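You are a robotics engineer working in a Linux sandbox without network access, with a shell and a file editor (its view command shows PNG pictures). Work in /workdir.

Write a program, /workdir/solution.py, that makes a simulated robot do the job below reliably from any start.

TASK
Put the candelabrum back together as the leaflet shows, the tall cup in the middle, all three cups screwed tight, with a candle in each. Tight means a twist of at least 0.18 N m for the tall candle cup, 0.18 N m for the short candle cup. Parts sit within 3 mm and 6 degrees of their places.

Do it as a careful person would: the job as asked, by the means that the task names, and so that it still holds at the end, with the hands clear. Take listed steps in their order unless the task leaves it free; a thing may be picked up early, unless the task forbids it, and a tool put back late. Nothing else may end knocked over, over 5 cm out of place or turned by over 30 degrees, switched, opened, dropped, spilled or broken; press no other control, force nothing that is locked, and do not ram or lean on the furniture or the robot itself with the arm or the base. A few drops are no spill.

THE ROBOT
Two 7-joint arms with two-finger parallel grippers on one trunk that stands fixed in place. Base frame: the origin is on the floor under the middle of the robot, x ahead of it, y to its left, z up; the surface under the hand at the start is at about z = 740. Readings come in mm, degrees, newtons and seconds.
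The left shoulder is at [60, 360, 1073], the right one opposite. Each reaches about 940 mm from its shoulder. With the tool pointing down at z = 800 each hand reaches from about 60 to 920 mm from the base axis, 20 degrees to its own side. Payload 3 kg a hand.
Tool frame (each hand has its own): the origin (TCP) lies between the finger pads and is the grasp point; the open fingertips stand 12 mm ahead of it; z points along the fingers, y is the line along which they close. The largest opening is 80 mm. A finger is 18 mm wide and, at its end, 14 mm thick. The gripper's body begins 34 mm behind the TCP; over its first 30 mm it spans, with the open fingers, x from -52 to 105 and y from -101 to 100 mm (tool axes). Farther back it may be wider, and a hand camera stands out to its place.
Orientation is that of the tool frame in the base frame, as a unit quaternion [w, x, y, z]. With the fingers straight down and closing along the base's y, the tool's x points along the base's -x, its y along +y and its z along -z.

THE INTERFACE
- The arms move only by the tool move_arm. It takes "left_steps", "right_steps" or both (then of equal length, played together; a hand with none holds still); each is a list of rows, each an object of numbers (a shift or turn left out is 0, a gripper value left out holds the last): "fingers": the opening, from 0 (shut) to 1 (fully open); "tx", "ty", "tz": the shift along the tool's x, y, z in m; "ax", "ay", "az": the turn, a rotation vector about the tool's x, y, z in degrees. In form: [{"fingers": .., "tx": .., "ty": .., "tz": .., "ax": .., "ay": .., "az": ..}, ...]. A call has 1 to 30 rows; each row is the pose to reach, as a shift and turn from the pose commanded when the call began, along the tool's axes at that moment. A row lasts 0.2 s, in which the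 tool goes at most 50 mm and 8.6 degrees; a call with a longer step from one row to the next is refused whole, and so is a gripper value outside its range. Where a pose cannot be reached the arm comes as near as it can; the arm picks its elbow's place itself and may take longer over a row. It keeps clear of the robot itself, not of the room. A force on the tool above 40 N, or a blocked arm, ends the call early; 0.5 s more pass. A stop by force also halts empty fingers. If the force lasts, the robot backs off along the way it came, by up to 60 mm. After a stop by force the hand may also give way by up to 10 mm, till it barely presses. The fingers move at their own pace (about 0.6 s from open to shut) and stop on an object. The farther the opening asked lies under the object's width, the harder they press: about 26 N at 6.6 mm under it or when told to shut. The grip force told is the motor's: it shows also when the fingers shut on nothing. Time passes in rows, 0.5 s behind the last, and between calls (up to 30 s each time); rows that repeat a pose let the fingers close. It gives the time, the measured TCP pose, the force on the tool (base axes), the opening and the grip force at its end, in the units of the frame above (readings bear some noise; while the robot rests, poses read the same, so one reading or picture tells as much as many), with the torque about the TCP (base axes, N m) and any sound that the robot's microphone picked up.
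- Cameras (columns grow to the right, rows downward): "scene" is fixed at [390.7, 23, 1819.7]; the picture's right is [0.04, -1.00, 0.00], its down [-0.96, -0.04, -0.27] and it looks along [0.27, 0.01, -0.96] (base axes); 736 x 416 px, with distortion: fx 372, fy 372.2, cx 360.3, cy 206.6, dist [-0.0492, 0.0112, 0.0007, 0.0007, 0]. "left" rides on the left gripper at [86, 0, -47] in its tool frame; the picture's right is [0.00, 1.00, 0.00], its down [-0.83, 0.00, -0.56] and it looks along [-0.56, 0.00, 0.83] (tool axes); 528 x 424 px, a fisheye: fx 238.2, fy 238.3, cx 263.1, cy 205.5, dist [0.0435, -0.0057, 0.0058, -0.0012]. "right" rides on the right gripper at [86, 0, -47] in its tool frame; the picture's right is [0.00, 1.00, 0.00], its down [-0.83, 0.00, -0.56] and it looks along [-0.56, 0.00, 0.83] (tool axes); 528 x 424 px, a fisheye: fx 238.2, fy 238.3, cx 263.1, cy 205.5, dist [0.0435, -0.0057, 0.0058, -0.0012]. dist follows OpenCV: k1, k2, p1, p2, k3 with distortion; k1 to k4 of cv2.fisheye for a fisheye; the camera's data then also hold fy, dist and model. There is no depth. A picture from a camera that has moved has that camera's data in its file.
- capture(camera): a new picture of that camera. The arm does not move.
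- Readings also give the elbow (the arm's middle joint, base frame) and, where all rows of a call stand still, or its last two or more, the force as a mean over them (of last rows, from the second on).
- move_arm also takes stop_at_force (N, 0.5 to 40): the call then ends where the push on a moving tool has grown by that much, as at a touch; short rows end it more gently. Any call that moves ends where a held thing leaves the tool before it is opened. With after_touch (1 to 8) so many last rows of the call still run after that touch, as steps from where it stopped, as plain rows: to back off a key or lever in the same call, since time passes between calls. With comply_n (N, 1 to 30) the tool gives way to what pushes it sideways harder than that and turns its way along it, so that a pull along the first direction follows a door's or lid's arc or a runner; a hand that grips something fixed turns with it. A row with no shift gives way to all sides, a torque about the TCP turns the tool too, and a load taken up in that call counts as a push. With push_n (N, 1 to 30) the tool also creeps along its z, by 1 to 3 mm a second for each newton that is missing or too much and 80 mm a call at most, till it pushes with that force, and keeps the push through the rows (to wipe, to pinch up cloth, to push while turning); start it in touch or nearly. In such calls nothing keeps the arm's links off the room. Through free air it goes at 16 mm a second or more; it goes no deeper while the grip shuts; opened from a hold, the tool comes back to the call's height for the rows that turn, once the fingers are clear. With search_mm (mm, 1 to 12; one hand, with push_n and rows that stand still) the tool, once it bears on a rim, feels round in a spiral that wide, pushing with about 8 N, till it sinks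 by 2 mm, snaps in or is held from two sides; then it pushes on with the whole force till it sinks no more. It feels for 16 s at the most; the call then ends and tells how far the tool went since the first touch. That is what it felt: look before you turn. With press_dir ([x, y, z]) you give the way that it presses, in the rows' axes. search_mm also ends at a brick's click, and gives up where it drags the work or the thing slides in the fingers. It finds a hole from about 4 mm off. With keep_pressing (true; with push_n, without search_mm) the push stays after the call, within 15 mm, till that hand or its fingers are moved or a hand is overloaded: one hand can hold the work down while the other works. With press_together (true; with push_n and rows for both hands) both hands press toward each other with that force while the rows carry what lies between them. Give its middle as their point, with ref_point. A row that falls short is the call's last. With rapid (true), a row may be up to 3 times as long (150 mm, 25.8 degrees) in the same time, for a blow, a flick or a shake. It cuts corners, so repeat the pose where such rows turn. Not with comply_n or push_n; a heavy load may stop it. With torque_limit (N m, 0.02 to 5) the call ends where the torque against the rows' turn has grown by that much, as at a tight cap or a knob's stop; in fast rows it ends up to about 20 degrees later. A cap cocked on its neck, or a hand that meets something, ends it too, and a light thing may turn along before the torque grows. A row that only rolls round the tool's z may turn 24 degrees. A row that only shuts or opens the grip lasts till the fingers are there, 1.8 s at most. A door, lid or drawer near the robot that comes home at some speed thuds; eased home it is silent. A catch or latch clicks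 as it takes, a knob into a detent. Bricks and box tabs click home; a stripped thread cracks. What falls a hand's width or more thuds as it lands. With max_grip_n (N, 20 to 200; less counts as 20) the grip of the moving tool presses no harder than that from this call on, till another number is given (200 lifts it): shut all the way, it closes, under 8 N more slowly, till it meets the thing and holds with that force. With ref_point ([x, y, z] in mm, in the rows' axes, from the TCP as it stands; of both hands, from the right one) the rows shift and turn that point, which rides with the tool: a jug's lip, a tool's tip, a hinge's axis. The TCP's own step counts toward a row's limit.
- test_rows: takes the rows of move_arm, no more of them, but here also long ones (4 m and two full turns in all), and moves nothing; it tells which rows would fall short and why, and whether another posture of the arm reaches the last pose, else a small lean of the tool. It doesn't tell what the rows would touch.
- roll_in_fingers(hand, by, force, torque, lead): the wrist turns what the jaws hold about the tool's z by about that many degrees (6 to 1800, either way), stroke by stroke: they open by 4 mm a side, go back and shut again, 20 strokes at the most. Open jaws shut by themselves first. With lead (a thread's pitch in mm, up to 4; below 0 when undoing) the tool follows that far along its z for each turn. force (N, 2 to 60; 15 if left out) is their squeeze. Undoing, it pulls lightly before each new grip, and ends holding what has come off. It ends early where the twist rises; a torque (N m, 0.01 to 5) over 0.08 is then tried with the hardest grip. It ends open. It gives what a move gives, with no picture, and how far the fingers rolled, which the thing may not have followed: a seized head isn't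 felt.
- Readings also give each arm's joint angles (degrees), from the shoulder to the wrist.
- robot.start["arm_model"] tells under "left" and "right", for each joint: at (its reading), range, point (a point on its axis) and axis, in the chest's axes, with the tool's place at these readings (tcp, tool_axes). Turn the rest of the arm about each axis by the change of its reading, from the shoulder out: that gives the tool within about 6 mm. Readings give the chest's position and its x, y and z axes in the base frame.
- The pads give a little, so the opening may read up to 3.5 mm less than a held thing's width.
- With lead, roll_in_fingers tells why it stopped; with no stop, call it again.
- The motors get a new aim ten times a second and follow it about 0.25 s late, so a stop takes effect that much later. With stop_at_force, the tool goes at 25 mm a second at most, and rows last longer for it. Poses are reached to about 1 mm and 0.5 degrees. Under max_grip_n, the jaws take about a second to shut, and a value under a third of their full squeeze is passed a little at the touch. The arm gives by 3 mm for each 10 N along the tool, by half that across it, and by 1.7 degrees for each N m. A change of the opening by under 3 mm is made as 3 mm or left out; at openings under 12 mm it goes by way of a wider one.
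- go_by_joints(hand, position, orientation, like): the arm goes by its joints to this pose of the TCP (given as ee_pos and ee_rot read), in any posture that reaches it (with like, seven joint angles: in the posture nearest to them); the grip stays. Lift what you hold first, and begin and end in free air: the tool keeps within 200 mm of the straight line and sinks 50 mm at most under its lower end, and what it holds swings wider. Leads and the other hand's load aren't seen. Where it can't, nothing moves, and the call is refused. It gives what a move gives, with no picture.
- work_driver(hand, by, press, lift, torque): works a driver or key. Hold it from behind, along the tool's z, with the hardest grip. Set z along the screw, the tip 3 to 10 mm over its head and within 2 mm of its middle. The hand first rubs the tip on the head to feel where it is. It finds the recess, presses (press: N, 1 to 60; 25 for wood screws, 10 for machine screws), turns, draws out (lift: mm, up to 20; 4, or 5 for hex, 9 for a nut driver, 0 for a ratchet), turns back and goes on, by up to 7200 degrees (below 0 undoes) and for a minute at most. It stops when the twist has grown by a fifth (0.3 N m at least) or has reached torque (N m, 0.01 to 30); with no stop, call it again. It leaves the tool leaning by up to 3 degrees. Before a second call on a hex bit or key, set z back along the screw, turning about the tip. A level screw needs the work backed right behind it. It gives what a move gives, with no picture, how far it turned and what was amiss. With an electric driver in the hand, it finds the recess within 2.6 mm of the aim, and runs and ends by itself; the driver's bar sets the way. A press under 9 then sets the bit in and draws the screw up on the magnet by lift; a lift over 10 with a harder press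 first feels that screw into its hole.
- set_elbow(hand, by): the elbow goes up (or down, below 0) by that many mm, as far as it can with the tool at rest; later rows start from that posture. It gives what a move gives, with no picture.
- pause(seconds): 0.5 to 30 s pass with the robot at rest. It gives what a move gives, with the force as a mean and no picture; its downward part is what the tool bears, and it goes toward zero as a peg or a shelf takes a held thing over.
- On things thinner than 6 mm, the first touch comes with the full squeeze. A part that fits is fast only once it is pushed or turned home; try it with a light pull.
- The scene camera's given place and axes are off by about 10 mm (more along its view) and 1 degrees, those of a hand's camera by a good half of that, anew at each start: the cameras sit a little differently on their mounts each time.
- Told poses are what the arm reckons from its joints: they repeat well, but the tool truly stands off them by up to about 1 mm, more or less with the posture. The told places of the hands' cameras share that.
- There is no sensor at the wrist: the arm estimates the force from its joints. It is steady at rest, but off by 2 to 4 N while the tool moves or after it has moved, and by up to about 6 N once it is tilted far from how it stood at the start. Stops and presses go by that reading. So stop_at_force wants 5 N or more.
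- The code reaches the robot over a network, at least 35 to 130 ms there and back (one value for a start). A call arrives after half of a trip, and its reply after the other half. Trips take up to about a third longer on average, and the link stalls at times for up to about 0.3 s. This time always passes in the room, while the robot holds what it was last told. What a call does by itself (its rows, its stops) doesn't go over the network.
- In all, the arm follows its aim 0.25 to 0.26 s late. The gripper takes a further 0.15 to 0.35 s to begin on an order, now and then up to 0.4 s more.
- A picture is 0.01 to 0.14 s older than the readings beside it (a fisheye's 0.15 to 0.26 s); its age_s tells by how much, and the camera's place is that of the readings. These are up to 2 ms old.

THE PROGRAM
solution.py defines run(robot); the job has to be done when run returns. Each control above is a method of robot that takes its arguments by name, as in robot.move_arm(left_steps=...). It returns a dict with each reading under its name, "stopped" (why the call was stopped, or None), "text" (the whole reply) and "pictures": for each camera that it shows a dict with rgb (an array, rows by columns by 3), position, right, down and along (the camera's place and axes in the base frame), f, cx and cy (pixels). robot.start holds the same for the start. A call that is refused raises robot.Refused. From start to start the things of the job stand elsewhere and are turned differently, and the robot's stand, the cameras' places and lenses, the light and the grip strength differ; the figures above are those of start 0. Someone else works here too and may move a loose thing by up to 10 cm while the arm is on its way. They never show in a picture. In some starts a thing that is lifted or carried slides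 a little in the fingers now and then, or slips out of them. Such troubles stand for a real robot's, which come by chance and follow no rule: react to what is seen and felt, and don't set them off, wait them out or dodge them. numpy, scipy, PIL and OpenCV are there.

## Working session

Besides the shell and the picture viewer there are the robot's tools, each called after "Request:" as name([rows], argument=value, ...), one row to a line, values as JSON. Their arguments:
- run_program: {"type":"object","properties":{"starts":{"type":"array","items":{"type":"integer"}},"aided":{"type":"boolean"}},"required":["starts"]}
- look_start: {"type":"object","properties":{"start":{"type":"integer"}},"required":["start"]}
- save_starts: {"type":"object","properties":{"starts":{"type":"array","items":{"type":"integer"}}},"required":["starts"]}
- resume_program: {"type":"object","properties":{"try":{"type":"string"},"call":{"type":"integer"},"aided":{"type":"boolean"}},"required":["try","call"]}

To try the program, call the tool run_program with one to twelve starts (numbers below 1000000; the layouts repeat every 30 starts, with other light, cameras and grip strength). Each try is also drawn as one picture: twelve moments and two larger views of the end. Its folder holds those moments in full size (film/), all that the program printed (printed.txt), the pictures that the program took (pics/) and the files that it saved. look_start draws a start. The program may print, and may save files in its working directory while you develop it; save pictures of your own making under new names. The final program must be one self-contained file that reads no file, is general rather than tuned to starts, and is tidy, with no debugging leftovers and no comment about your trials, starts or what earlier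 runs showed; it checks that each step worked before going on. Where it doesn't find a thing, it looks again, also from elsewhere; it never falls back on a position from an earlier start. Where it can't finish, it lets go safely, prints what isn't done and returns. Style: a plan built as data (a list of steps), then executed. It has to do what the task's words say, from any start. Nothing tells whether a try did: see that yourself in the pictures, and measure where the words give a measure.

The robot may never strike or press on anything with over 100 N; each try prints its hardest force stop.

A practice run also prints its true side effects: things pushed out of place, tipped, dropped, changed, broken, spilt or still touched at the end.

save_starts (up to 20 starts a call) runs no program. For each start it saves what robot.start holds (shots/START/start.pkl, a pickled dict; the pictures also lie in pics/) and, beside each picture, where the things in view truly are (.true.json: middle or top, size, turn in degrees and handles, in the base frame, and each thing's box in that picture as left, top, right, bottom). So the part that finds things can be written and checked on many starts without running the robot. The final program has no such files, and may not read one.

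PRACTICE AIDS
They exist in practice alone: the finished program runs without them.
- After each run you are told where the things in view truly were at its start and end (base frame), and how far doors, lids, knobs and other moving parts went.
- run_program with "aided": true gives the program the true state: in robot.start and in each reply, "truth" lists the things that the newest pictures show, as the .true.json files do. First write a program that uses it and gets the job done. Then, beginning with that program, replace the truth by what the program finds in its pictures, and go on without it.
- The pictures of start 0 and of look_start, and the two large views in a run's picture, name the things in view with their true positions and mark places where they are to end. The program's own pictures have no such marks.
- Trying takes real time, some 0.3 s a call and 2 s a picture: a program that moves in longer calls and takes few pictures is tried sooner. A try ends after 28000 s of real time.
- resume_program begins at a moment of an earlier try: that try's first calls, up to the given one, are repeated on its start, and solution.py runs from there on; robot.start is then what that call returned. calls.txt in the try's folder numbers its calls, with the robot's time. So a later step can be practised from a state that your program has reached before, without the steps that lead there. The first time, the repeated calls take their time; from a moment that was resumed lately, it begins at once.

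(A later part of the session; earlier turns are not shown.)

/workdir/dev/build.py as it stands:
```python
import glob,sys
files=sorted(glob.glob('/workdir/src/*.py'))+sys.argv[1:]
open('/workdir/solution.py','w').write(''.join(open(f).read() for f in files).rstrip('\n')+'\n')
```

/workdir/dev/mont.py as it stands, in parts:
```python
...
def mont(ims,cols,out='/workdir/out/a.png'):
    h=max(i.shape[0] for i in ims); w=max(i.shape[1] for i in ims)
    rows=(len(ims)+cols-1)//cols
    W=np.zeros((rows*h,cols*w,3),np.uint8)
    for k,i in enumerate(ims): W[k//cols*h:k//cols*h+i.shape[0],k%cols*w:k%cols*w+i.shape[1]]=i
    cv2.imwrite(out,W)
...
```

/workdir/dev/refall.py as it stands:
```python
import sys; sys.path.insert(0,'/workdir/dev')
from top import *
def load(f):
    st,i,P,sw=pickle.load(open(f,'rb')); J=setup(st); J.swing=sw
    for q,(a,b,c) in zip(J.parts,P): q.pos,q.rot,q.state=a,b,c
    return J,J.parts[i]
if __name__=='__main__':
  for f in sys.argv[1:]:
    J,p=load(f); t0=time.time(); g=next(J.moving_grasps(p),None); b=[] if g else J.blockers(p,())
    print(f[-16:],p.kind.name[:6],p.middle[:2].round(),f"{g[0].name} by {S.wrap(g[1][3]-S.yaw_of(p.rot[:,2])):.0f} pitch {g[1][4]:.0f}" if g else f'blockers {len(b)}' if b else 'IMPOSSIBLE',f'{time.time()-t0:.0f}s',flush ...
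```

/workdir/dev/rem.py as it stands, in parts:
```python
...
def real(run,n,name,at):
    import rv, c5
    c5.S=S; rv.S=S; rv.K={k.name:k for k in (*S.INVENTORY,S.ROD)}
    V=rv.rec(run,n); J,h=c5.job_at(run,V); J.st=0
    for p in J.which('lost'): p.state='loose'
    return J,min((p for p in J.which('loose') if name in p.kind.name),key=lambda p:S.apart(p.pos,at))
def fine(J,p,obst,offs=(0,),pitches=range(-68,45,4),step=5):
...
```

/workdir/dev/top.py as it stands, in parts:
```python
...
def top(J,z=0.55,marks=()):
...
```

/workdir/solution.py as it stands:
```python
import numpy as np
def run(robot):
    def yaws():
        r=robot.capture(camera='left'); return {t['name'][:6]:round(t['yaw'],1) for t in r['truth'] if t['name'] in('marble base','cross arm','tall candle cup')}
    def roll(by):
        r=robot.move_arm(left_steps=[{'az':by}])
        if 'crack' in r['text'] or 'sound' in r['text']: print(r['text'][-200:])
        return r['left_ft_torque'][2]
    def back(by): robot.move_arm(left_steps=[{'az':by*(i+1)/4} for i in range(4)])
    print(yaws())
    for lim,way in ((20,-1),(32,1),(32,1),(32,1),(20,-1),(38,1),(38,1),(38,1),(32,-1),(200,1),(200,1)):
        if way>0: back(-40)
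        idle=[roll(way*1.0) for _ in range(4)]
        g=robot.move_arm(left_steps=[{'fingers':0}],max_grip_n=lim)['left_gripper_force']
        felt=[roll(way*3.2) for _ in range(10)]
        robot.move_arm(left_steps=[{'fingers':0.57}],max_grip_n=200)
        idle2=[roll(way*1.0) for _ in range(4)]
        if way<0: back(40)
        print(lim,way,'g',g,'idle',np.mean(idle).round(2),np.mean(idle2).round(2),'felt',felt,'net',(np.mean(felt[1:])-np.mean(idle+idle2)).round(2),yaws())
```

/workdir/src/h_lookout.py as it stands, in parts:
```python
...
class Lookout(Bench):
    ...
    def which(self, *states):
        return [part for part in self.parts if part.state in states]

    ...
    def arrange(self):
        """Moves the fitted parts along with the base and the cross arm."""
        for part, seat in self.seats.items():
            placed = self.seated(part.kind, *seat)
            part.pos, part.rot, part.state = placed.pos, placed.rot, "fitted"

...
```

```bash
cd /workdir; python dev/build.py; grep -n -E "Upset|Dropped|put lost|pick " runs/027_start76/log.txt | sed -n 18,50p | cut -c1-150; cat > /tmp/a.py <<'E'
from rem import *
import top
J,p=real('027_start76',297,'pan',(790,103))
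site=[J.base,*J.which('fitted')]
print('now',fine(J,p,site,(0,4,-4)))
low=[q for q in site if q.kind not in (S.TALL_CUP,S.PAN)]
print('low',fine(J,p,low,(0,4,-4)))
print('bare',fine(J,p,[],(0,)))
s0=J.swing
for by in (-90,-60,-30,30,60):
    J.swing=s0+by; J.arrange(); print(by,fine(J,p,site,(0,)))
J.swing=s0; J.arrange(); top.S=S; import rv; rv.mont([top.top(J,0.9)],1)
E
/tmp/py /tmp/a.py
```

```text
26:[45 t=108] pick left fluted stem@[676.1, 320.7, 740.0] [676.1, 320.7, 776.0, 0.0, 0.0]
33:[60 t=140] pick left ruby glass ball@[567.4, 488.0, 740.0] [567.4, 488.0, 757.0, 75.0, 0.0]
42:[77 t=177] pick left beaded collar@[537.2, 235.4, 740.0] [536.3, 234.8, 755.1, 30.0, 12.0]
50:[94 t=210] pick left cross arm@[795.4, 442.6, 740.0] [795.4, 442.6, 753.5, 31.3, 0.0]
58:[109 t=244] pick left spool neck@[581.1, 382.9, 740.0] [581.1, 382.9, 756.0, -60.0, 0.0]
61:[117 t=257]   !! mount Dropped the spool neck slipped out of the fingers
62:[120 t=262]    put lost spool neck@[640.1, 273.8, 740.0] -> spool neck@[615.9, 321.0, 740.0] [0. 0. 1.]
63:[120 t=262] pick left spool neck@[615.9, 321.0, 740.0] [615.9, 321.0, 756.0, -60.0, 0.0]
74:[134 t=285] pick left drip pan@[738.3, 61.0, 740.0] [739.2, 60.5, 755.1, -210.0, 12.0]
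78:[144 t=302]   !! pick Upset the fingers didn't shut on the drip pan
79:[148 t=312]    put lost drip pan@[737.3, 61.6, 740.0] -> drip pan@[790.7, 103.9, 740.0] [0. 0. 1.]
80:[148 t=312] pick left drip pan@[475.8, 157.8, 740.0] [475.8, 157.8, 753.5, -30.0, 0.0]
89:[162 t=333] pick left tall candle cup@[687.8, 15.1, 751.9] [650.1, 5.0, 761.6, 15.0, 20.0]
99:[180 t=366] pick left tall candle cup@[559.9, 59.6, 740.0] [559.9, 59.6, 782.0, -105.0, 0.0]
133:[279 t=604] pick left drip pan@[484.1, -72.0, 740.0] [484.1, -72.0, 753.5, -105.0, 0.0]
143:[297 t=637]    put lost marble base@[698.5, 182.2, 740.0] -> marble base@[698.2, 183.3, 740.0] [0. 0. 1.]
144:[297 t=637]    put lost candle@[590.7, 215.9, 740.0] -> candle@[590.7, 215.9, 740.0] [0. 0. 1.]
145:[297 t=637]    put lost drip pan@[790.7, 103.9, 740.0] -> drip pan@[790.0, 104.8, 740.0] [0. 0. 1.]
146:[297 t=637]    put lost short candle cup@[618.0, -58.6, 740.0] -> short candle cup@[618.3, -57.9, 740.0] [0. 0. 1.]
147:[297 t=637]    put lost short candle cup@[670.6, -88.0, 740.0] -> short candle cup@[670.8, -87.7, 740.0] [0. 0. 1.]
148:[297 t=637]    put lost candle@[685.2, -193.1, 740.0] -> candle@[685.1, -192.4, 740.0] [0. 0. 1.]
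149:[297 t=637]    put lost candle@[555.2, -189.6, 740.0] -> candle@[555.6, -188.6, 740.0] [0. 0. 1.]Traceback (most recent call last):
  File "/tmp/a.py", line 5, in <module>
    print('now',fine(J,p,site,(0,4,-4)))
                ~~~~^^^^^^^^^^^^^^^^^^^
  File "/workdir/dev/rem.py", line 17, in fine
    g0=S.grasp_pose(p,0,pitch,p.kind.grip); d=g0[:3]-p.pos
       ^^^^^^^^^^^^
AttributeError: module 'sol' has no attribute 'grasp_pose'. Did you mean: 'grasp_poses'?
```

View /workdir/runs/027_start76/film.png

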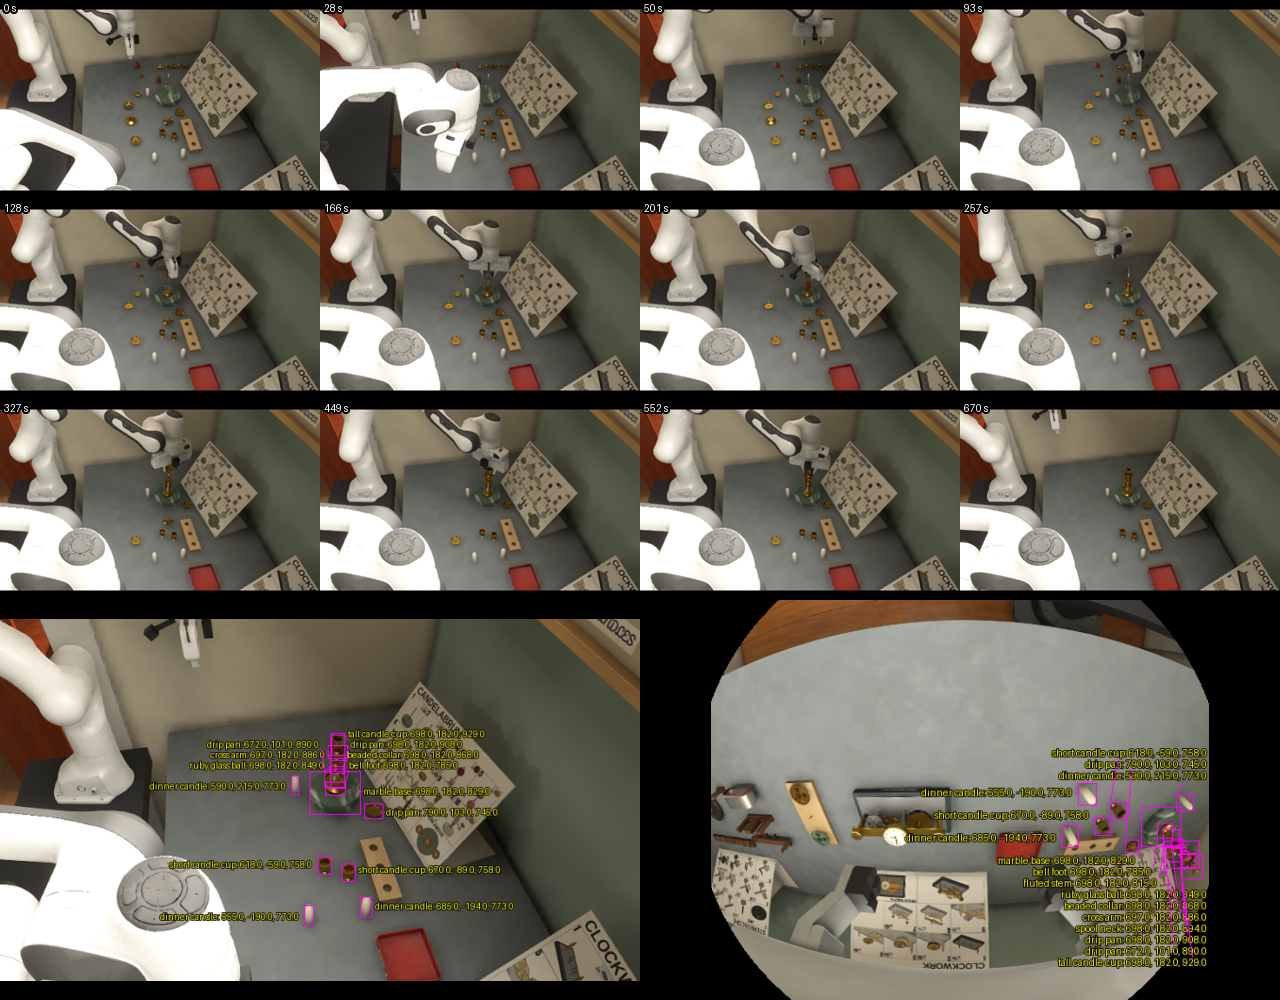

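View /workdir/out/a.png

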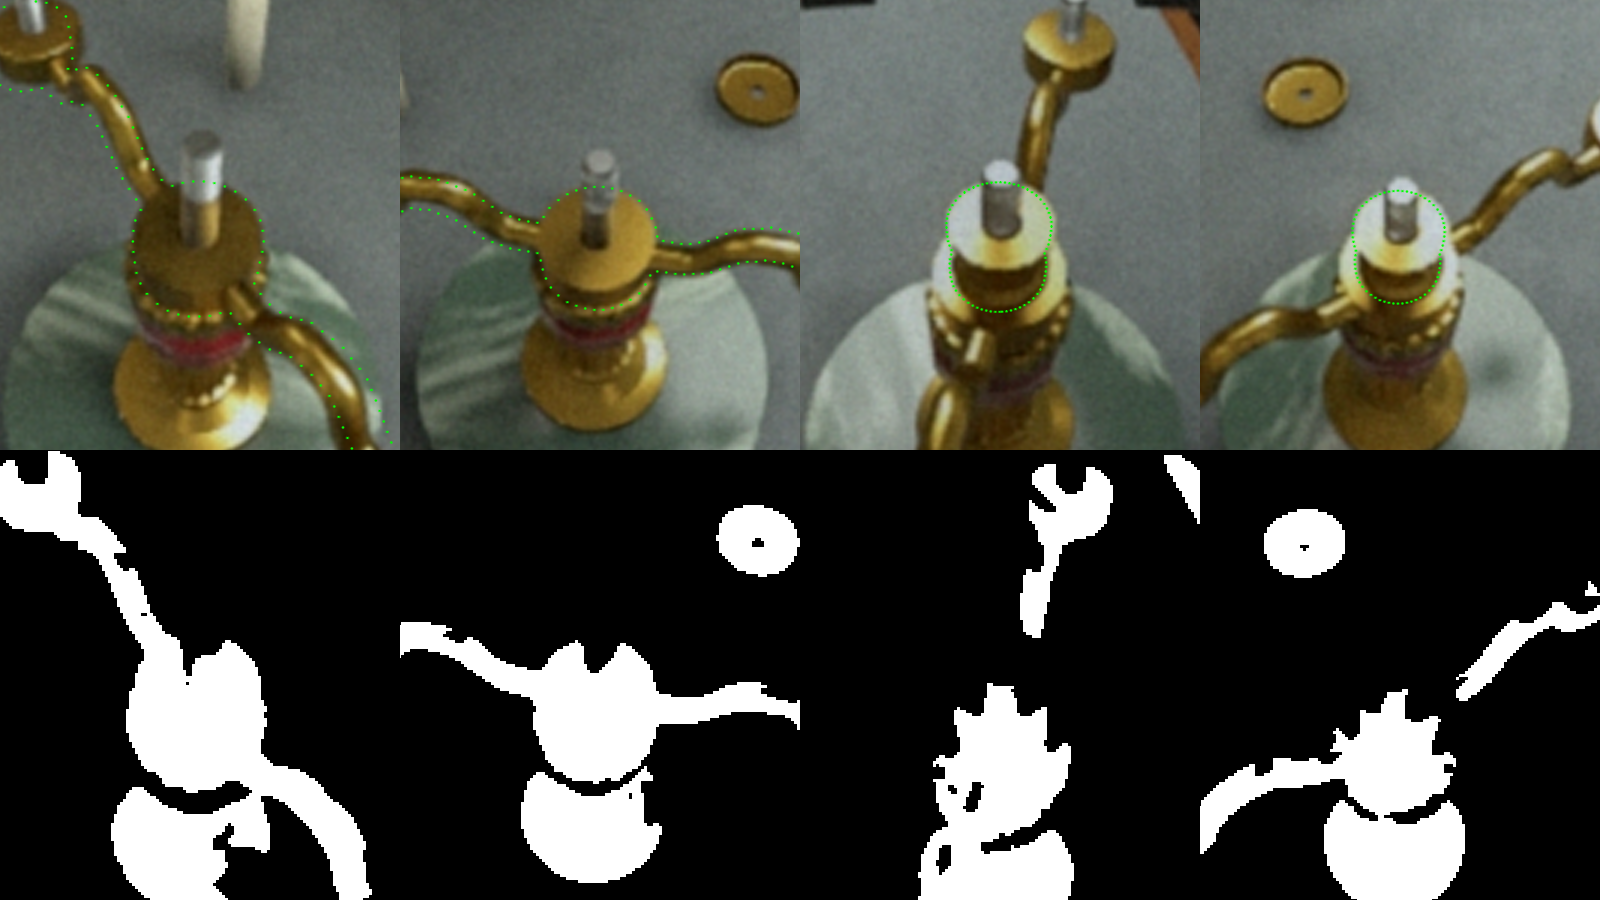

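```bash
cd /workdir; wc -l solution.py; sed -i 's/g0=S.grasp_pose(p,0,pitch,p.kind.grip)/g0=S.grasp_poses(p,0,pitch,p.kind.grip)[0]/' dev/rem.py; /tmp/py /tmp/a.py | sed 's/np.float64//g'
```

```text
2094 solution.py
now ((-16.5), 'l', 60, 12, -4)
low ((0.9), 'l', -10, -4, 4)
bare ((24.5), 'l', 20, 12, 0)
-90 ((-4.3), 'l', -125, -32, 0)
-60 ((-4.3), 'l', -125, -32, 0)
-30 ((-7.7), 'l', -120, -36, 0)
30 ((-17.0), 'r', -105, -64, 0)
60 ((-9.5), 'r', -115, -56, 0)
```

```bash
cd /workdir && wc -l src/*.py && cat src/a_head.py src/b_parts.py src/c_vision.py
```

```text
    91 src/a_head.py
   148 src/b_parts.py
   439 src/c_vision.py
    63 src/d_room.py
   145 src/e_arm.py
   141 src/f_hand.py
   226 src/g_bench.py
   308 src/h_lookout.py
   280 src/i_worker.py
   253 src/j_plan.py
  2094 total
"""Puts the candelabrum together as its leaflet shows.

The hand cameras survey the table, calibrate themselves on what they see and find each part by
fitting its outline. A list of steps is then worked off; every grasp and path is tested against
a model of the arm and the room, and every step is checked by sight or touch.
Lengths are in mm, angles in degrees, forces in N.
"""
from contextlib import suppress
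from dataclasses import dataclass, field, replace
from itertools import islice

import cv2
import numpy as np
from scipy import ndimage
from scipy.optimize import least_squares
from scipy.spatial import cKDTree
from scipy.spatial.transform import Rotation

TABLE = 740.0
UP = np.array([0.0, 0.0, 1.0])
HANDS = ("left", "right")


class Upset(Exception):
    """Something isn't as expected; the step is to be tried again."""


class NoWay(Upset):
    """The hand has no free way to where it should go."""


class Stuck(Upset):
    """There seems to be no way to go on, with the things as they are thought to lie."""


class Dropped(Upset):
    """A part has slipped out of the fingers."""

    def __init__(self, part):
        super().__init__(f"the {part.kind.name} slipped out of the fingers")
        self.part = part


class Failed(Exception):
    """A step that can't be finished."""


# ---------------------------------------------------------------- geometry

def turn(vector):
    """The rotation matrix of a rotation vector in degrees."""
    return Rotation.from_rotvec(vector, degrees=True).as_matrix()


def turn_of(matrix):
    return Rotation.from_matrix(matrix).as_rotvec(degrees=True)


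def matrix_of(quaternion):
    return Rotation.from_quat(np.roll(quaternion, -1)).as_matrix()


def heading(yaw):
    return np.array([np.cos(np.radians(yaw)), np.sin(np.radians(yaw)), 0.0])


def yaw_of(vector):
    return float(np.degrees(np.arctan2(vector[1], vector[0])))


def wrap(angle):
    return (angle + 180.0) % 360.0 - 180.0


def apart(a, b):
    """The distance of two points as seen from above."""
    return float(np.hypot(a[0] - b[0], a[1] - b[1]))


def ramp(value, low, high):
    return np.clip((value - low) / (high - low), 0.0, 1.0)


def disc(radius):
    return cv2.getStructuringElement(cv2.MORPH_ELLIPSE, (2 * radius + 1, 2 * radius + 1))


def opened(mask, radius):
    return cv2.morphologyEx(mask.astype(np.uint8), cv2.MORPH_OPEN, disc(radius)) > 0


# ---------------------------------------------------------------- the parts

def ring(radius, centre, axis=UP, count=40):
    across = np.cross(axis, [0.0, 1.0, 0.0])
    across /= np.linalg.norm(across)
    angles = np.linspace(0, 2 * np.pi, count, endpoint=False)[:, None]
    return np.asarray(centre) + radius * (np.cos(angles) * across
                                          + np.sin(angles) * np.cross(axis, across))


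def lathe(profile, x=0.0):
    """Convex slices of a turned shape with this (radius, height) profile."""
    rings = [ring(r, (x, 0.0, z)) for r, z in profile]
    return [np.vstack(pair) for pair in zip(rings, rings[1:])]


def tube(radius, path):
    """Convex slices of a bent tube along these (x, z) points."""
    points = np.array([(x, 0.0, z) for x, z in path])
    ways = np.gradient(points, axis=0)
    rings = [ring(radius, p, w / np.linalg.norm(w), 12) for p, w in zip(points, ways)]
    return [np.vstack(pair) for pair in zip(rings, rings[1:])]


@dataclass(eq=False)
class Kind:
    """A part's shape. Its frame has the origin in the middle of its foot and z along its axis."""
    name: str
    stuff: str                  # what it looks like: brass, ruby, wax, marble or steel
    profile: tuple              # (radius, height) from the foot up
    hole: tuple = None          # (radius, height) of the opening that shows from above
    grip: float = 0.0           # how far over its foot the pads take it
    width: float = 0.0          # what the fingers then close on
    tilts: tuple = (0,)         # of its axis in the poses in which it can rest, the likeliest first
    other_grips: tuple = ()     # where else the pads can take it when it lies
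    extra: list = field(default_factory=list)

    def __post_init__(self):
        self.slices = lathe(self.profile) + self.extra
        self.points = np.vstack(self.slices)
        self.radius = max(r for r, _ in self.profile)
        self.height = self.profile[-1][1]
        self.tipping = np.degrees(np.arctan2(self.profile[0][0], 0.55 * self.height))


MIDDLE, ONE_SIDE, OTHER_SIDE = 0, 1, -1     # the posts: the rod and the cross arm's two studs
STUD_OUT = 85.0
BRANCH = ((14, 6.3), (22, 6.3), (28, 9.1), (35, 18), (42, 21), (49, 20.1), (56, 13.1), (62, 6.3),
          (67, 5.4), (74, 5.4))

BASE = Kind("marble base", "marble", ((70, 0), (70, 35)),
            grip=146.0, width=8.0)          # on the rod, below its thread
ROD = Kind("rod", "steel", ((3.9, 35), (3.9, 107), (3.9, 179)))
STUD = Kind("stud", "steel", ((3.6, 12), (3.6, 27)))
BELL = Kind("bell foot", "brass",
            ((27.7, 0), (27.7, 7.2), (20.7, 11.2), (10.9, 15.8), (11.5, 17.3), (11.5, 20)),
            hole=(4.1, 20), grip=8.5, width=54.6)
STEM = Kind("fluted stem", "brass",
            ((13.7, 0), (13.7, 3.9), (12.2, 6.5), (12.2, 33.5), (13.7, 36.1), (13.7, 40)),
            hole=(4.1, 40), grip=31.0, width=26.2, tilts=(0, 90))
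BALL = Kind("ruby glass ball", "ruby", ((10.7, 0), (17.4, 9.3), (17.4, 18.7), (10.7, 28)),
            hole=(4.1, 28), grip=12.0, width=34.9, tilts=(0, 54, 90))
COLLAR = Kind("beaded collar", "brass", ((17.2, 0), (17.6, 8.1), (13.4, 10)),
              hole=(4.1, 9.2), grip=8.5, width=34.7)
ARM = Kind("cross arm", "brass", ((15, 0), (15, 12)), hole=(4.2, 12), grip=8.5, width=29.8,
           extra=[piece for side in (1, -1) for piece in
                  lathe(((13.1, 0), (13.1, 12)), side * STUD_OUT) + lathe(STUD.profile, side * STUD_OUT)
                  + tube(4.0, [(side * x, z) for x, z in BRANCH])])
SPOOL = Kind("spool neck", "brass",
             ((10.7, 0), (10.7, 2.6), (8.6, 5.5), (8.6, 12.5), (10.7, 15.4), (10.7, 18)),
             hole=(4.0, 18), grip=11.0, width=19.7, tilts=(0, 90))
PAN = Kind("drip pan", "brass", ((23, 0), (24.3, 8.8)), hole=(4.2, 2.9), grip=8.5, width=47.2)
TALL_CUP = Kind("tall candle cup", "brass",
                ((12, 0), (12, 2.9), (8.8, 5.6), (8.8, 20.3), (13.9, 26.4), (13.9, 43.7), (15.5, 44),
                 (15.5, 45)), hole=(11.5, 45), grip=37.0, width=29.7, tilts=(84.5, 0))
SHORT_CUP = Kind("short candle cup", "brass",
                 ((11.8, 0), (11.8, 3.1), (8.6, 5.7), (8.6, 11.3), (13.7, 16.8), (13.7, 34.6),
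                  (15.7, 34.9), (15.7, 36)), hole=(11.6, 36), grip=32.0, width=29.1, tilts=(0, 83))
CANDLE = Kind("candle", "wax", ((8.1, 0), (9.8, 3.7), (9.8, 58), (3.8, 66)),
              grip=49.0, width=19.4, tilts=(0, 90), other_grips=(15.0, 32.0))

FINISHED = Kind("room for the finished candelabrum", "brass", ((110, 0), (110, 235)))

CUPS = (TALL_CUP, SHORT_CUP)
INVENTORY = {BASE: 1, BELL: 1, STEM: 1, BALL: 1, COLLAR: 1, ARM: 1, SPOOL: 1,
             PAN: 3, TALL_CUP: 1, SHORT_CUP: 2, CANDLE: 3}


@dataclass(eq=False)
class Part:
    kind: Kind
    pos: np.ndarray
    rot: np.ndarray = field(default_factory=lambda: np.eye(3))
    state: str = "loose"        # loose, lost, held or fitted
    moves: int = 0              # how often it has come to rest anew
    tumbled: bool = False       # whether it may lie otherwise than it did

    def at(self, points):
        """Points of the part's own frame in the base frame."""
        return self.pos + np.asarray(points, float) @ self.rot.T

    @property
    def middle(self):
        return self.at((0, 0, self.kind.height / 2))

    @property
    def tilt(self):
        return np.degrees(np.arccos(self.rot[2, 2].clip(-1, 1)))

    @property
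    def stands(self):
        return self.tilt < 25

    @property
    def as_usual(self):
        return abs(self.tilt - self.kind.tilts[0]) < 10

    @property
    def tilts(self):
        """The tilts in which it may be resting."""
        return self.kind.tilts if self.tumbled else [min(self.kind.tilts, key=lambda t: abs(t - self.tilt))]

    @property
    def span(self):
        """The heights of its lowest and highest points."""
        heights = self.at(self.kind.points)[:, 2]
        return heights.min(), heights.max()

    def riding(self, pos, rot):
        """A copy of a part that is placed in the tool frame, for the tool at this place."""
        return replace(self, pos=pos + rot @ self.pos, rot=rot @ self.rot)


def resting(kind, middle, yaw=0.0, tilt=0.0, floor=TABLE):
    """A part that rests on a level floor, its top tilted toward yaw."""
    rot = turn(yaw * UP) @ turn((0, tilt, 0))
    pos = np.array([middle[0], middle[1], 0.0]) - rot[:, 2] * kind.height / 2
    pos[2] = floor - (kind.points @ rot[2]).min()
    return Part(kind, pos, rot)


def settled(part):
    """How the part comes to rest when it's let go on the table."""
    if part.tilt < 45:
        return resting(part.kind, part.pos, yaw_of(part.rot[:, 0]))
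    return resting(part.kind, part.middle, yaw_of(part.rot[:, 2]), max(part.kind.tilts))


# ---------------------------------------------------------------- pictures

def finger_boxes(opening):
    """Both fingers as boxes (low corner, high corner) in the tool frame."""
    boxes = []
    for side in (1, -1):
        for half, inner, outer, back, front in ((9, 0, 14, -8, 12), (10, 4, 21, -20, -8),
                                                (11, 8, 27, -34, -20)):
            low, high = sorted((side * (opening / 2 + inner), side * (opening / 2 + outer)))
            boxes.append(((-half, low, back), (half, high, front)))
    return boxes


PALM_BOX = ((-24, -102, -92), (24, 102, -34))
MOUNT = np.array([86.0, 0.0, -47.0])        # where a camera is meant to sit in the tool frame


class Eye:
    """A hand camera's own errors: of its place on the mount and of its colours."""

    def __init__(self):
        self.fix = np.zeros(6)      # shift and turn, in the camera's axes
        self.tint = None            # the table's colour as this camera shows it
        self.sightings = []         # (view, mark, height, pixel), to calibrate on


class View:
    """One picture of a hand camera."""

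    def __init__(self, eye, picture, tool_pos, tool_rot, opening, load=None):
        self.eye, self.lens, self.load = eye, picture, load
        self.rgb = np.asarray(picture["rgb"], np.float32)
        self.told_pos = tool_pos + tool_rot @ MOUNT
        self.told_axes = np.array([picture[k] for k in ("right", "down", "along")], float).T
        self.tool_pos, self.tool_rot, self.opening = tool_pos, tool_rot, opening
        self.maps = {}

    def pose(self, fix=None):
        fix = self.eye.fix if fix is None else fix
        return self.told_pos + self.told_axes @ fix[:3], self.told_axes @ turn(fix[3:])

    def bend(self, angle):
        k, square = self.lens["dist"], angle * angle
        return angle * (1 + square * (k[0] + square * (k[1] + square * (k[2] + square * k[3]))))

    def project(self, points, fix=None):
        origin, axes = self.pose(fix)
        local = (np.asarray(points) - origin) @ axes
        off = np.hypot(local[..., 0], local[..., 1]) + 1e-9
        scale = self.bend(np.minimum(np.arctan2(off, local[..., 2]), 1.5)) / off
        return np.stack([self.lens["cx"] + self.lens["f"] * scale * local[..., 0],
                         self.lens["cy"] + self.lens["fy"] * scale * local[..., 1]], -1)

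    def rays(self, pixels):
        x = (pixels[..., 0] - self.lens["cx"]) / self.lens["f"]
        y = (pixels[..., 1] - self.lens["cy"]) / self.lens["fy"]
        off = np.hypot(x, y) + 1e-9
        angle = off
        for _ in range(5):
            angle = angle * off / self.bend(angle)
        local = np.stack([x / off * np.sin(angle), y / off * np.sin(angle), np.cos(angle)], -1)
        return local @ self.pose()[1].T

    def on_level(self, pixel, z):
        origin, ray = self.pose()[0], self.rays(np.asarray(pixel, float))
        return origin + ray * (z - origin[2]) / min(ray[2], -1e-3)

    def scale(self, point):
        """Pixels to the mm at this point."""
        return self.lens["f"] / np.linalg.norm(point - self.pose()[0])

    def usable(self):
        """Where the picture shows the room, and not the gripper, its load or the lens's rim."""
        if "usable" not in self.maps:
            rows, columns = self.rgb.shape[:2]
            pixels = np.dstack(np.meshgrid(np.arange(0.5, columns, 2), np.arange(0.5, rows, 2)))
            rays = self.rays(pixels)
            free = rays @ self.pose()[1][:, 2] > np.cos(1.03)
            origin = (self.pose()[0] - self.tool_pos) @ self.tool_rot
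            inverse = 1.0 / (rays @ self.tool_rot + 1e-9)
            for low, high in finger_boxes(self.opening) + [PALM_BOX]:
                a, b = (np.array(low) - origin) * inverse, (np.array(high) - origin) * inverse
                free &= np.minimum(a, b).max(-1).clip(0) > np.maximum(a, b).min(-1)
            free = cv2.erode(free.astype(np.uint8), disc(2), borderValue=0)
            free = cv2.resize(free, (columns, rows), interpolation=cv2.INTER_NEAREST)
            self.maps["usable"] = free & (1 - self.cover([self.load], 6)) if self.load else free
        return self.maps["usable"]

    def shows(self, points):
        return sample(self.usable(), self.project(points)) > 0

    def overlooks(self, point, within=310.0):
        """Whether the camera looks down on this point steeply enough to judge what is there."""
        origin = self.pose()[0]
        return apart(origin, point) < min(within, 1.7 * (origin[2] - point[2]))

    def table_pixels(self, far=860):
        grid = np.mgrid[380:far:10, -300:520:10, TABLE:TABLE + 1].reshape(3, -1).T
        return self.project(grid[self.shows(grid)])

    def table_tint(self):
        logs = np.log(sample(self.rgb, self.table_pixels()) + 4)
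        return np.median(logs - logs.mean(1, keepdims=True), 0)

    def tones(self):
        """Yellowness, greenness and brightness as log ratios; the table's hue is zero."""
        if "tones" not in self.maps:
            red, green, blue = cv2.split(np.log(cv2.GaussianBlur(self.rgb, (0, 0), 0.7) + 4)
                                         - self.eye.tint.astype(np.float32))
            self.maps["tones"] = red - blue, green - (red + blue) / 2, (red + green + blue) / 3
        return self.maps["tones"]

    def warmth(self):
        """Yellowness with the part taken out that comes from shade; the table's is zero."""
        if "warmth" not in self.maps:
            yellow, green, bright = self.tones()
            warm = yellow + 0.14 * bright
            tones = sample(cv2.merge([yellow, green, warm]), self.table_pixels(far=1000))
< truncated lines 370-381 >
...rgb[..., 0], 205, 232)
                pale = np.maximum(glare, ramp(self.warmth(), 0.11, 0.32))
                pale = cv2.morphologyEx(pale, cv2.MORPH_CLOSE, disc(2))
                like = np.maximum(like, np.minimum(pale, cv2.dilate(glare, disc(7))))
            elif stuff == "ruby":
                like = ramp(-green, 0.08, 0.3)
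            elif stuff == "wax":
                like = ramp(self.warmth(), 0.02, 0.2) - ramp(self.warmth(), 0.33, 0.48) + bright / 2
            elif stuff == "marble":
                like = green.clip(-0.05, 0.2) / 0.1 + yellow.clip(-0.1, 0.2) / 0.3
            else:
                like = -bright / 0.5 - yellow
            self.maps[stuff] = like.astype(np.float32)
        return self.maps[stuff]

    def colours(self):
        """Linear colours with the hue stressed, in which edges are pinned down."""
        if "colours" not in self.maps:
            red, green, blue = cv2.split(cv2.GaussianBlur(self.rgb, (0, 0), 0.6)
                                         * np.exp(-self.eye.tint).astype(np.float32))
            self.maps["colours"] = cv2.merge([red - blue, 1.5 * (green - (red + blue) / 2),
                                              (red + green + blue) / 6])
        return self.maps["colours"]

    def specks(self, stuff):
        """A mask of the pixels that look like this stuff."""
        if (stuff, "specks") not in self.maps:
            yellow, green, _ = self.tones()
            if stuff == "wax":
                mask = opened(np.abs(self.warmth() - 0.25) < 0.14, 1)
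            elif stuff == "marble":
                mask = opened((cv2.GaussianBlur(green, (0, 0), 2.0) > 0.045) & (yellow < 0.3), 2)
                mask = cv2.morphologyEx(mask.astype(np.uint8), cv2.MORPH_CLOSE, disc(7)) > 0
            else:
                mask = self.likeness(stuff) > 0.5
            self.maps[stuff, "specks"] = mask
        return self.maps[stuff, "specks"]

    def patches(self, stuff):
        """A mask of what may be a part of this stuff. Wax is told from paper by being narrow."""
        if (stuff, "patches") not in self.maps:
            mask = self.specks(stuff)
            if stuff == "wax":
                width = min(32, int(16 * self.scale(self.on_level((self.lens["cx"], 120), TABLE + 50))) + 3)
                mask = opened(mask & ~opened(ndimage.binary_fill_holes(mask), width), 2)
            self.maps[stuff, "patches"] = ndimage.binary_fill_holes(mask).astype(np.uint8)
        return self.maps[stuff, "patches"] * self.usable()

    def votes(self, stuff, hidden):
        """A map with 1 where this stuff shows, -1 where something else does and 0 where it can't be told."""
        return np.where(self.specks(stuff), 1, -1) * self.usable() * (hidden == 0)

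    def cover(self, parts, grow=0):
        """A mask of where these parts show."""
        mask = np.zeros(self.rgb.shape[:2], np.uint8)
        for part in parts:
            draw(mask, [self.project(part.at(piece)) for piece in part.kind.slices])
        return cv2.dilate(mask, disc(grow)) if grow else mask


def sample(image, pixels):
    """The image at these pixels; zero outside it."""
    flat = np.ascontiguousarray(pixels, np.float32).reshape(-1, 2)
    if not len(flat):
        return np.zeros(pixels.shape[:-1] + image.shape[2:], image.dtype)
    padded = np.resize(flat, (-(-len(flat) // 256), 256, 2))
    values = cv2.remap(image, padded, None, cv2.INTER_LINEAR).reshape(-1, *image.shape[2:])
    return values[:len(flat)].reshape(pixels.shape[:-1] + image.shape[2:])


def draw(mask, pieces):
    for pixels in pieces:
        cv2.fillConvexPoly(mask, cv2.convexHull(np.round(pixels * 16).astype(np.int32)), 1, shift=4)


# ---------------------------------------------------------------- fitting outlines

def outline(view, part):
    """Points on the part that bound it in this view, with their outward normals in the picture."""
    points = part.at(part.kind.points)
    pixels = view.project(points)
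    corner = pixels.min(0) - 3
    size = pixels.max(0) + 3 - corner
    zoom = float(np.clip(400 / size.max(), 2, 8))
    mask = np.zeros(np.ceil(size[::-1] * zoom).astype(int), np.uint8)
    cuts = np.cumsum([len(piece) for piece in part.kind.slices])[:-1]
    draw(mask, np.split((pixels - corner) * zoom, cuts))
    line = max(cv2.findContours(mask, cv2.RETR_EXTERNAL, cv2.CHAIN_APPROX_NONE)[0], key=len)
    line = ndimage.gaussian_filter1d(line[:, 0] / zoom + corner, 0.5 * zoom, axis=0, mode="wrap")
    way = np.roll(line, -int(zoom), 0) - np.roll(line, int(zoom), 0)
    every = max(int(1.5 * zoom), len(line) // 160)
    line, way = line[::every], way[::every]
    normals = way[:, ::-1] * (-1, 1) / (np.linalg.norm(way, axis=1, keepdims=True) + 1e-9)
    origin = view.pose()[0]
    nearest = np.linalg.norm(line[:, None] - pixels[None, ::2], axis=2).argmin(1) * 2
    depth = np.linalg.norm(points[nearest] - origin, axis=1, keepdims=True)
    return origin + view.rays(line) * depth, normals


def hole_outline(view, part):
    radius, height = part.kind.hole
    points = part.at(ring(radius, (0, 0, height)))
    pixels = view.project(points)
    way = np.roll(pixels, -1, 0) - np.roll(pixels, 1, 0)
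    normals = way[:, ::-1] * (-1, 1) / (np.linalg.norm(way, axis=1, keepdims=True) + 1e-9)
    return points, normals * np.sign(((pixels - pixels.mean(0)) * normals).sum())


def find_edges(view, stuff, pixels, normals, reach):
    """How far out along each normal the stuff's edge lies, and how clear it is (0 to 1)."""
    steps = np.arange(-reach - 1.5, reach + 1.6, 0.5)
    spots = pixels[:, None] + normals[:, None] * steps[:, None]
    colours = sample(view.colours(), spots)
    sharp = np.linalg.norm(colours[:, 4:-2] - colours[:, 2:-4], axis=2)
    if stuff == "steel":
        clear = ramp(np.linalg.norm(colours[:, 6:] - colours[:, :-6], axis=2), 2, 12)
    else:
        like = sample(view.likeness(stuff), spots)
        clear = ramp(like[:, :-6] - like[:, 6:], 0.1, 0.7)
    steps = steps[3:-3]
    merit = clear * sharp
    best = (merit * np.exp(-0.7 * (steps / reach) ** 2)).argmax(1)
    near = np.abs(steps - steps[best, None]) < 1.1
    weights = near * merit ** 2 + 1e-9
    return (weights * steps).sum(1) / weights.sum(1), clear[np.arange(len(best)), best]


def measure(view, part, reach, hidden=None):
    """Outline points, normals, edge offsets and clearness for what this view shows of the part."""
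    lines = [(part.kind.stuff, *outline(view, part))]
    if part.kind.hole and (part.state != "fitted" or part.kind in CUPS):
        toward = view.pose()[0] - part.middle
        facing = part.rot[:, 2] @ toward / np.linalg.norm(toward)
        if facing * part.kind.hole[0] * view.scale(part.middle) > 3.0:
            lines.append(("hole", *hole_outline(view, part)))
    found = []
    for stuff, points, normals in lines:
        pixels = view.project(points)
        keep = sample(view.usable(), pixels) > 0
        if hidden is not None and stuff != "hole":
            keep &= sample(hidden, pixels + normals) == 0
        found.append((points[keep], normals[keep],
                      *find_edges(view, stuff, pixels[keep], normals[keep], reach)))
    return [np.concatenate(column) for column in zip(*found)]


def shifts(*ways, doubt=30.0):
    """Freedoms of a fit: (shift and turn for one unit, how many units it may be off)."""
    return [(np.r_[way, 0, 0, 0], doubt) for way in ways]


def turns(*axes, doubt=30.0):
    return [(np.r_[0, 0, 0, axis], doubt) for axis in axes]


def on_table(part):
    """The freedoms of a part that rests on the table."""
    round_from_above = part.stands and not part.kind.extra
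    return shifts((1, 0, 0), (0, 1, 0)) + ([] if round_from_above else turns(UP))


def fit(part, views, freedoms=None, reaches=(8, 4, 2), hidden=None):
    """Moves a copy of the part till its outline lies on the pictures' edges.

    Returns the copy and the share of its visible outline that the pictures bear out.
    """
    freedoms = freedoms or on_table(part)
    ways = np.array([way for way, _ in freedoms], float)
    stiffness = np.diag([doubt ** -2.0 for _, doubt in freedoms])
    hidden = hidden or {}
    moved = np.zeros(len(ways))
    for reach in reaches:
        slopes, offsets, weights = [], [], []
        for view in views:
            points, normals, offset, clear = measure(view, part, reach, hidden.get(view))
            flows = ways[:, None, :3] + np.cross(np.radians(ways[:, None, 3:]), points - part.middle)
            change = (view.project(points + 0.1 * flows) - view.project(points)) / 0.1
            slopes.append((change * normals).sum(2).T)
            offsets.append(offset)
            weights.append(clear)
        slopes, offsets, weights = map(np.concatenate, (slopes, offsets, weights))
        if len(offsets) < 12:
            return part, 0.0
        step = np.zeros(len(ways))
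        for spread in reach * np.array([1.0, 0.6, 0.4, 0.3, 0.3]):
            trust = weights / (1 + ((offsets - slopes @ step) / spread) ** 2) ** 2
            step = np.linalg.solve(slopes.T @ (trust[:, None] * slopes) + stiffness,
                                   slopes.T @ (trust * offsets) - stiffness @ moved)
        moved += step
        shift, spin = step @ ways[:, :3], turn(step @ ways[:, 3:])
        part = replace(part, pos=part.middle + shift + spin @ (part.pos - part.middle),
                       rot=spin @ part.rot)
    return part, float(np.mean(weights * np.exp(-((offsets - slopes @ step) / 1.2) ** 2)))


def blobs(view, stuff, known=()):
    """Patches of this stuff that no known part explains.

    Each is (middle pixel, area in pixels, the two pixels at the ends of its long axis).
    """
    mask = view.patches(stuff) & (1 - view.cover(known, 2))
    count, labels, stats, middles = cv2.connectedComponentsWithStats(mask)
    found = []
    for index in range(1, count):
        if stats[index, cv2.CC_STAT_AREA] >= 40:
            pixels = np.argwhere(labels == index)[:, ::-1] - middles[index]
            spread, axes = np.linalg.eigh(pixels.T @ pixels / len(pixels))
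            half = axes[:, 1] * np.sqrt(spread[1])
            found.append((middles[index], len(pixels), (middles[index] - half, middles[index] + half)))
    return found


def seeing(views, part):
    """The views that show the part well."""
    points = part.at(part.kind.points[::7])
    return [view for view in views
            if view.shows(points).mean() > 0.8 and view.overlooks(part.middle, np.inf)]


def candidates(lost, views, known):
    """Poses in which these lost parts of one kind may rest in the views, as (support, part)."""
    kind, tilts = lost[0].kind, {tilt for part in lost for tilt in part.tilts}
    guesses = [(1.0, replace(part)) for part in lost if not part.tumbled]
    for view in views:
        for middle, area, ends in blobs(view, kind.stuff, known):
            for tilt in tilts:
                z = resting(kind, (0, 0), 0, tilt).middle[2]
                place = view.on_level(middle, z)
                if not (280 < place[0] < 1050 and -480 < place[1] < 750):
                    continue
                yaw = yaw_of(view.on_level(ends[1], z) - view.on_level(ends[0], z))
                for way in ((yaw, yaw + 180) if 0 < tilt < 180 else (yaw if kind.extra else 0,)):
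                    part = resting(kind, place, way, tilt)
                    misfit = abs(np.log(area / (view.cover([part]).sum() + 1.0)))
                    if misfit < 0.75:
                        guesses.append((misfit, part))
    tried, found = [], []
    hidden = {view: view.cover(known, 1) for view in views}
    for _, part in sorted(guesses, key=lambda guess: guess[0]):
        if any(apart(part.middle, other.middle) < 0.4 * kind.radius + 4
               and part.rot[:, 2] @ other.rot[:, 2] > 0.9 for other in tried):
            continue
        tried.append(part)
        good = seeing(views, part)
        if len(good) >= min(2, len(views)):
            part, support = fit(part, good, reaches=(12, 6, 3, 2) if kind is BASE else (6, 3, 2),
                                hidden=hidden)
            found.append((support, part))
            tried.append(part)
    return found


# ---------------------------------------------------------------- calibrating

def calibrate(eye, free_heights=False):
    """Finds the camera's true place on the hand from marks that it saw from several poses."""
    sightings = eye.sightings
    marks = {mark: index for index, mark in enumerate({s[1]: 0 for s in sightings})}
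    which = np.array([marks[s[1]] for s in sightings])
    heights = np.array([s[2] for s in sightings])
    pixels = np.array([s[3] for s in sightings])
    groups = {view: np.array([s[0] is view for s in sightings]) for view, *_ in sightings}
    places = np.array([view.on_level(pixel, z) for view, _, z, pixel in sightings])
    doubts = np.array([np.hypot(0.3, 0.3 * s[0].scale(p)) for s, p in zip(sightings, places)])
    first = np.array([places[which == index].mean(0) for index in range(len(marks))])
    first[:, 2] = 0.0

    def errors(values):
        fix, spots = values[:6], values[6:].reshape(-1, 3)
        points = spots[which] + heights[:, None] * UP
        seen = np.empty_like(pixels)
        for view, group in groups.items():
            seen[group] = view.project(points[group], fix)
        return np.r_[((seen - pixels) / doubts[:, None]).ravel(), fix / (8, 8, 8, 1, 1, 1),
                     spots[:, 2] / (6.0 if free_heights else 0.2)]

    eye.fix = least_squares(errors, np.r_[eye.fix, first.ravel()], loss="cauchy", f_scale=2.0,
                            max_nfev=25).x[:6]
    for view in groups:
        view.maps.clear()


def calibrate_roughly(eye, views):
    """A first calibration on the middles of small brass patches."""
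    marks = []
    for view in views:
        for middle, area, _ in blobs(view, "brass"):
            place = view.on_level(middle, TABLE + 12)
            size = np.sqrt(area) / view.scale(place)
            whole = view.shows(place + ring(0.8 * size, (0, 0, 0), count=12)).all()
            if whole and 14 < size < 60:
                mark = next((m for m in marks if apart(m[0][0], place) < 22), None)
                if mark is None:
                    marks.append([(place, view, middle)])
                else:
                    mark.append((place, view, middle))
    eye.sightings = [(view, index, TABLE + 12, pixel) for index, mark in enumerate(marks)
                     if len(mark) >= 3 for _, view, pixel in mark]
    if len(eye.sightings) >= 9:
        calibrate(eye, free_heights=True)
    eye.sightings = []


def note_sighting(view, part, hidden):
    """Keeps the pixel at which this view shows the part, for calibrating."""
    seen, support = fit(part, [view], reaches=(4, 2, 2), hidden={view: hidden})
    if support > 0.6:
        view.eye.sightings.append((view, (part, part.moves), seen.middle[2], view.project(seen.middle)))
```

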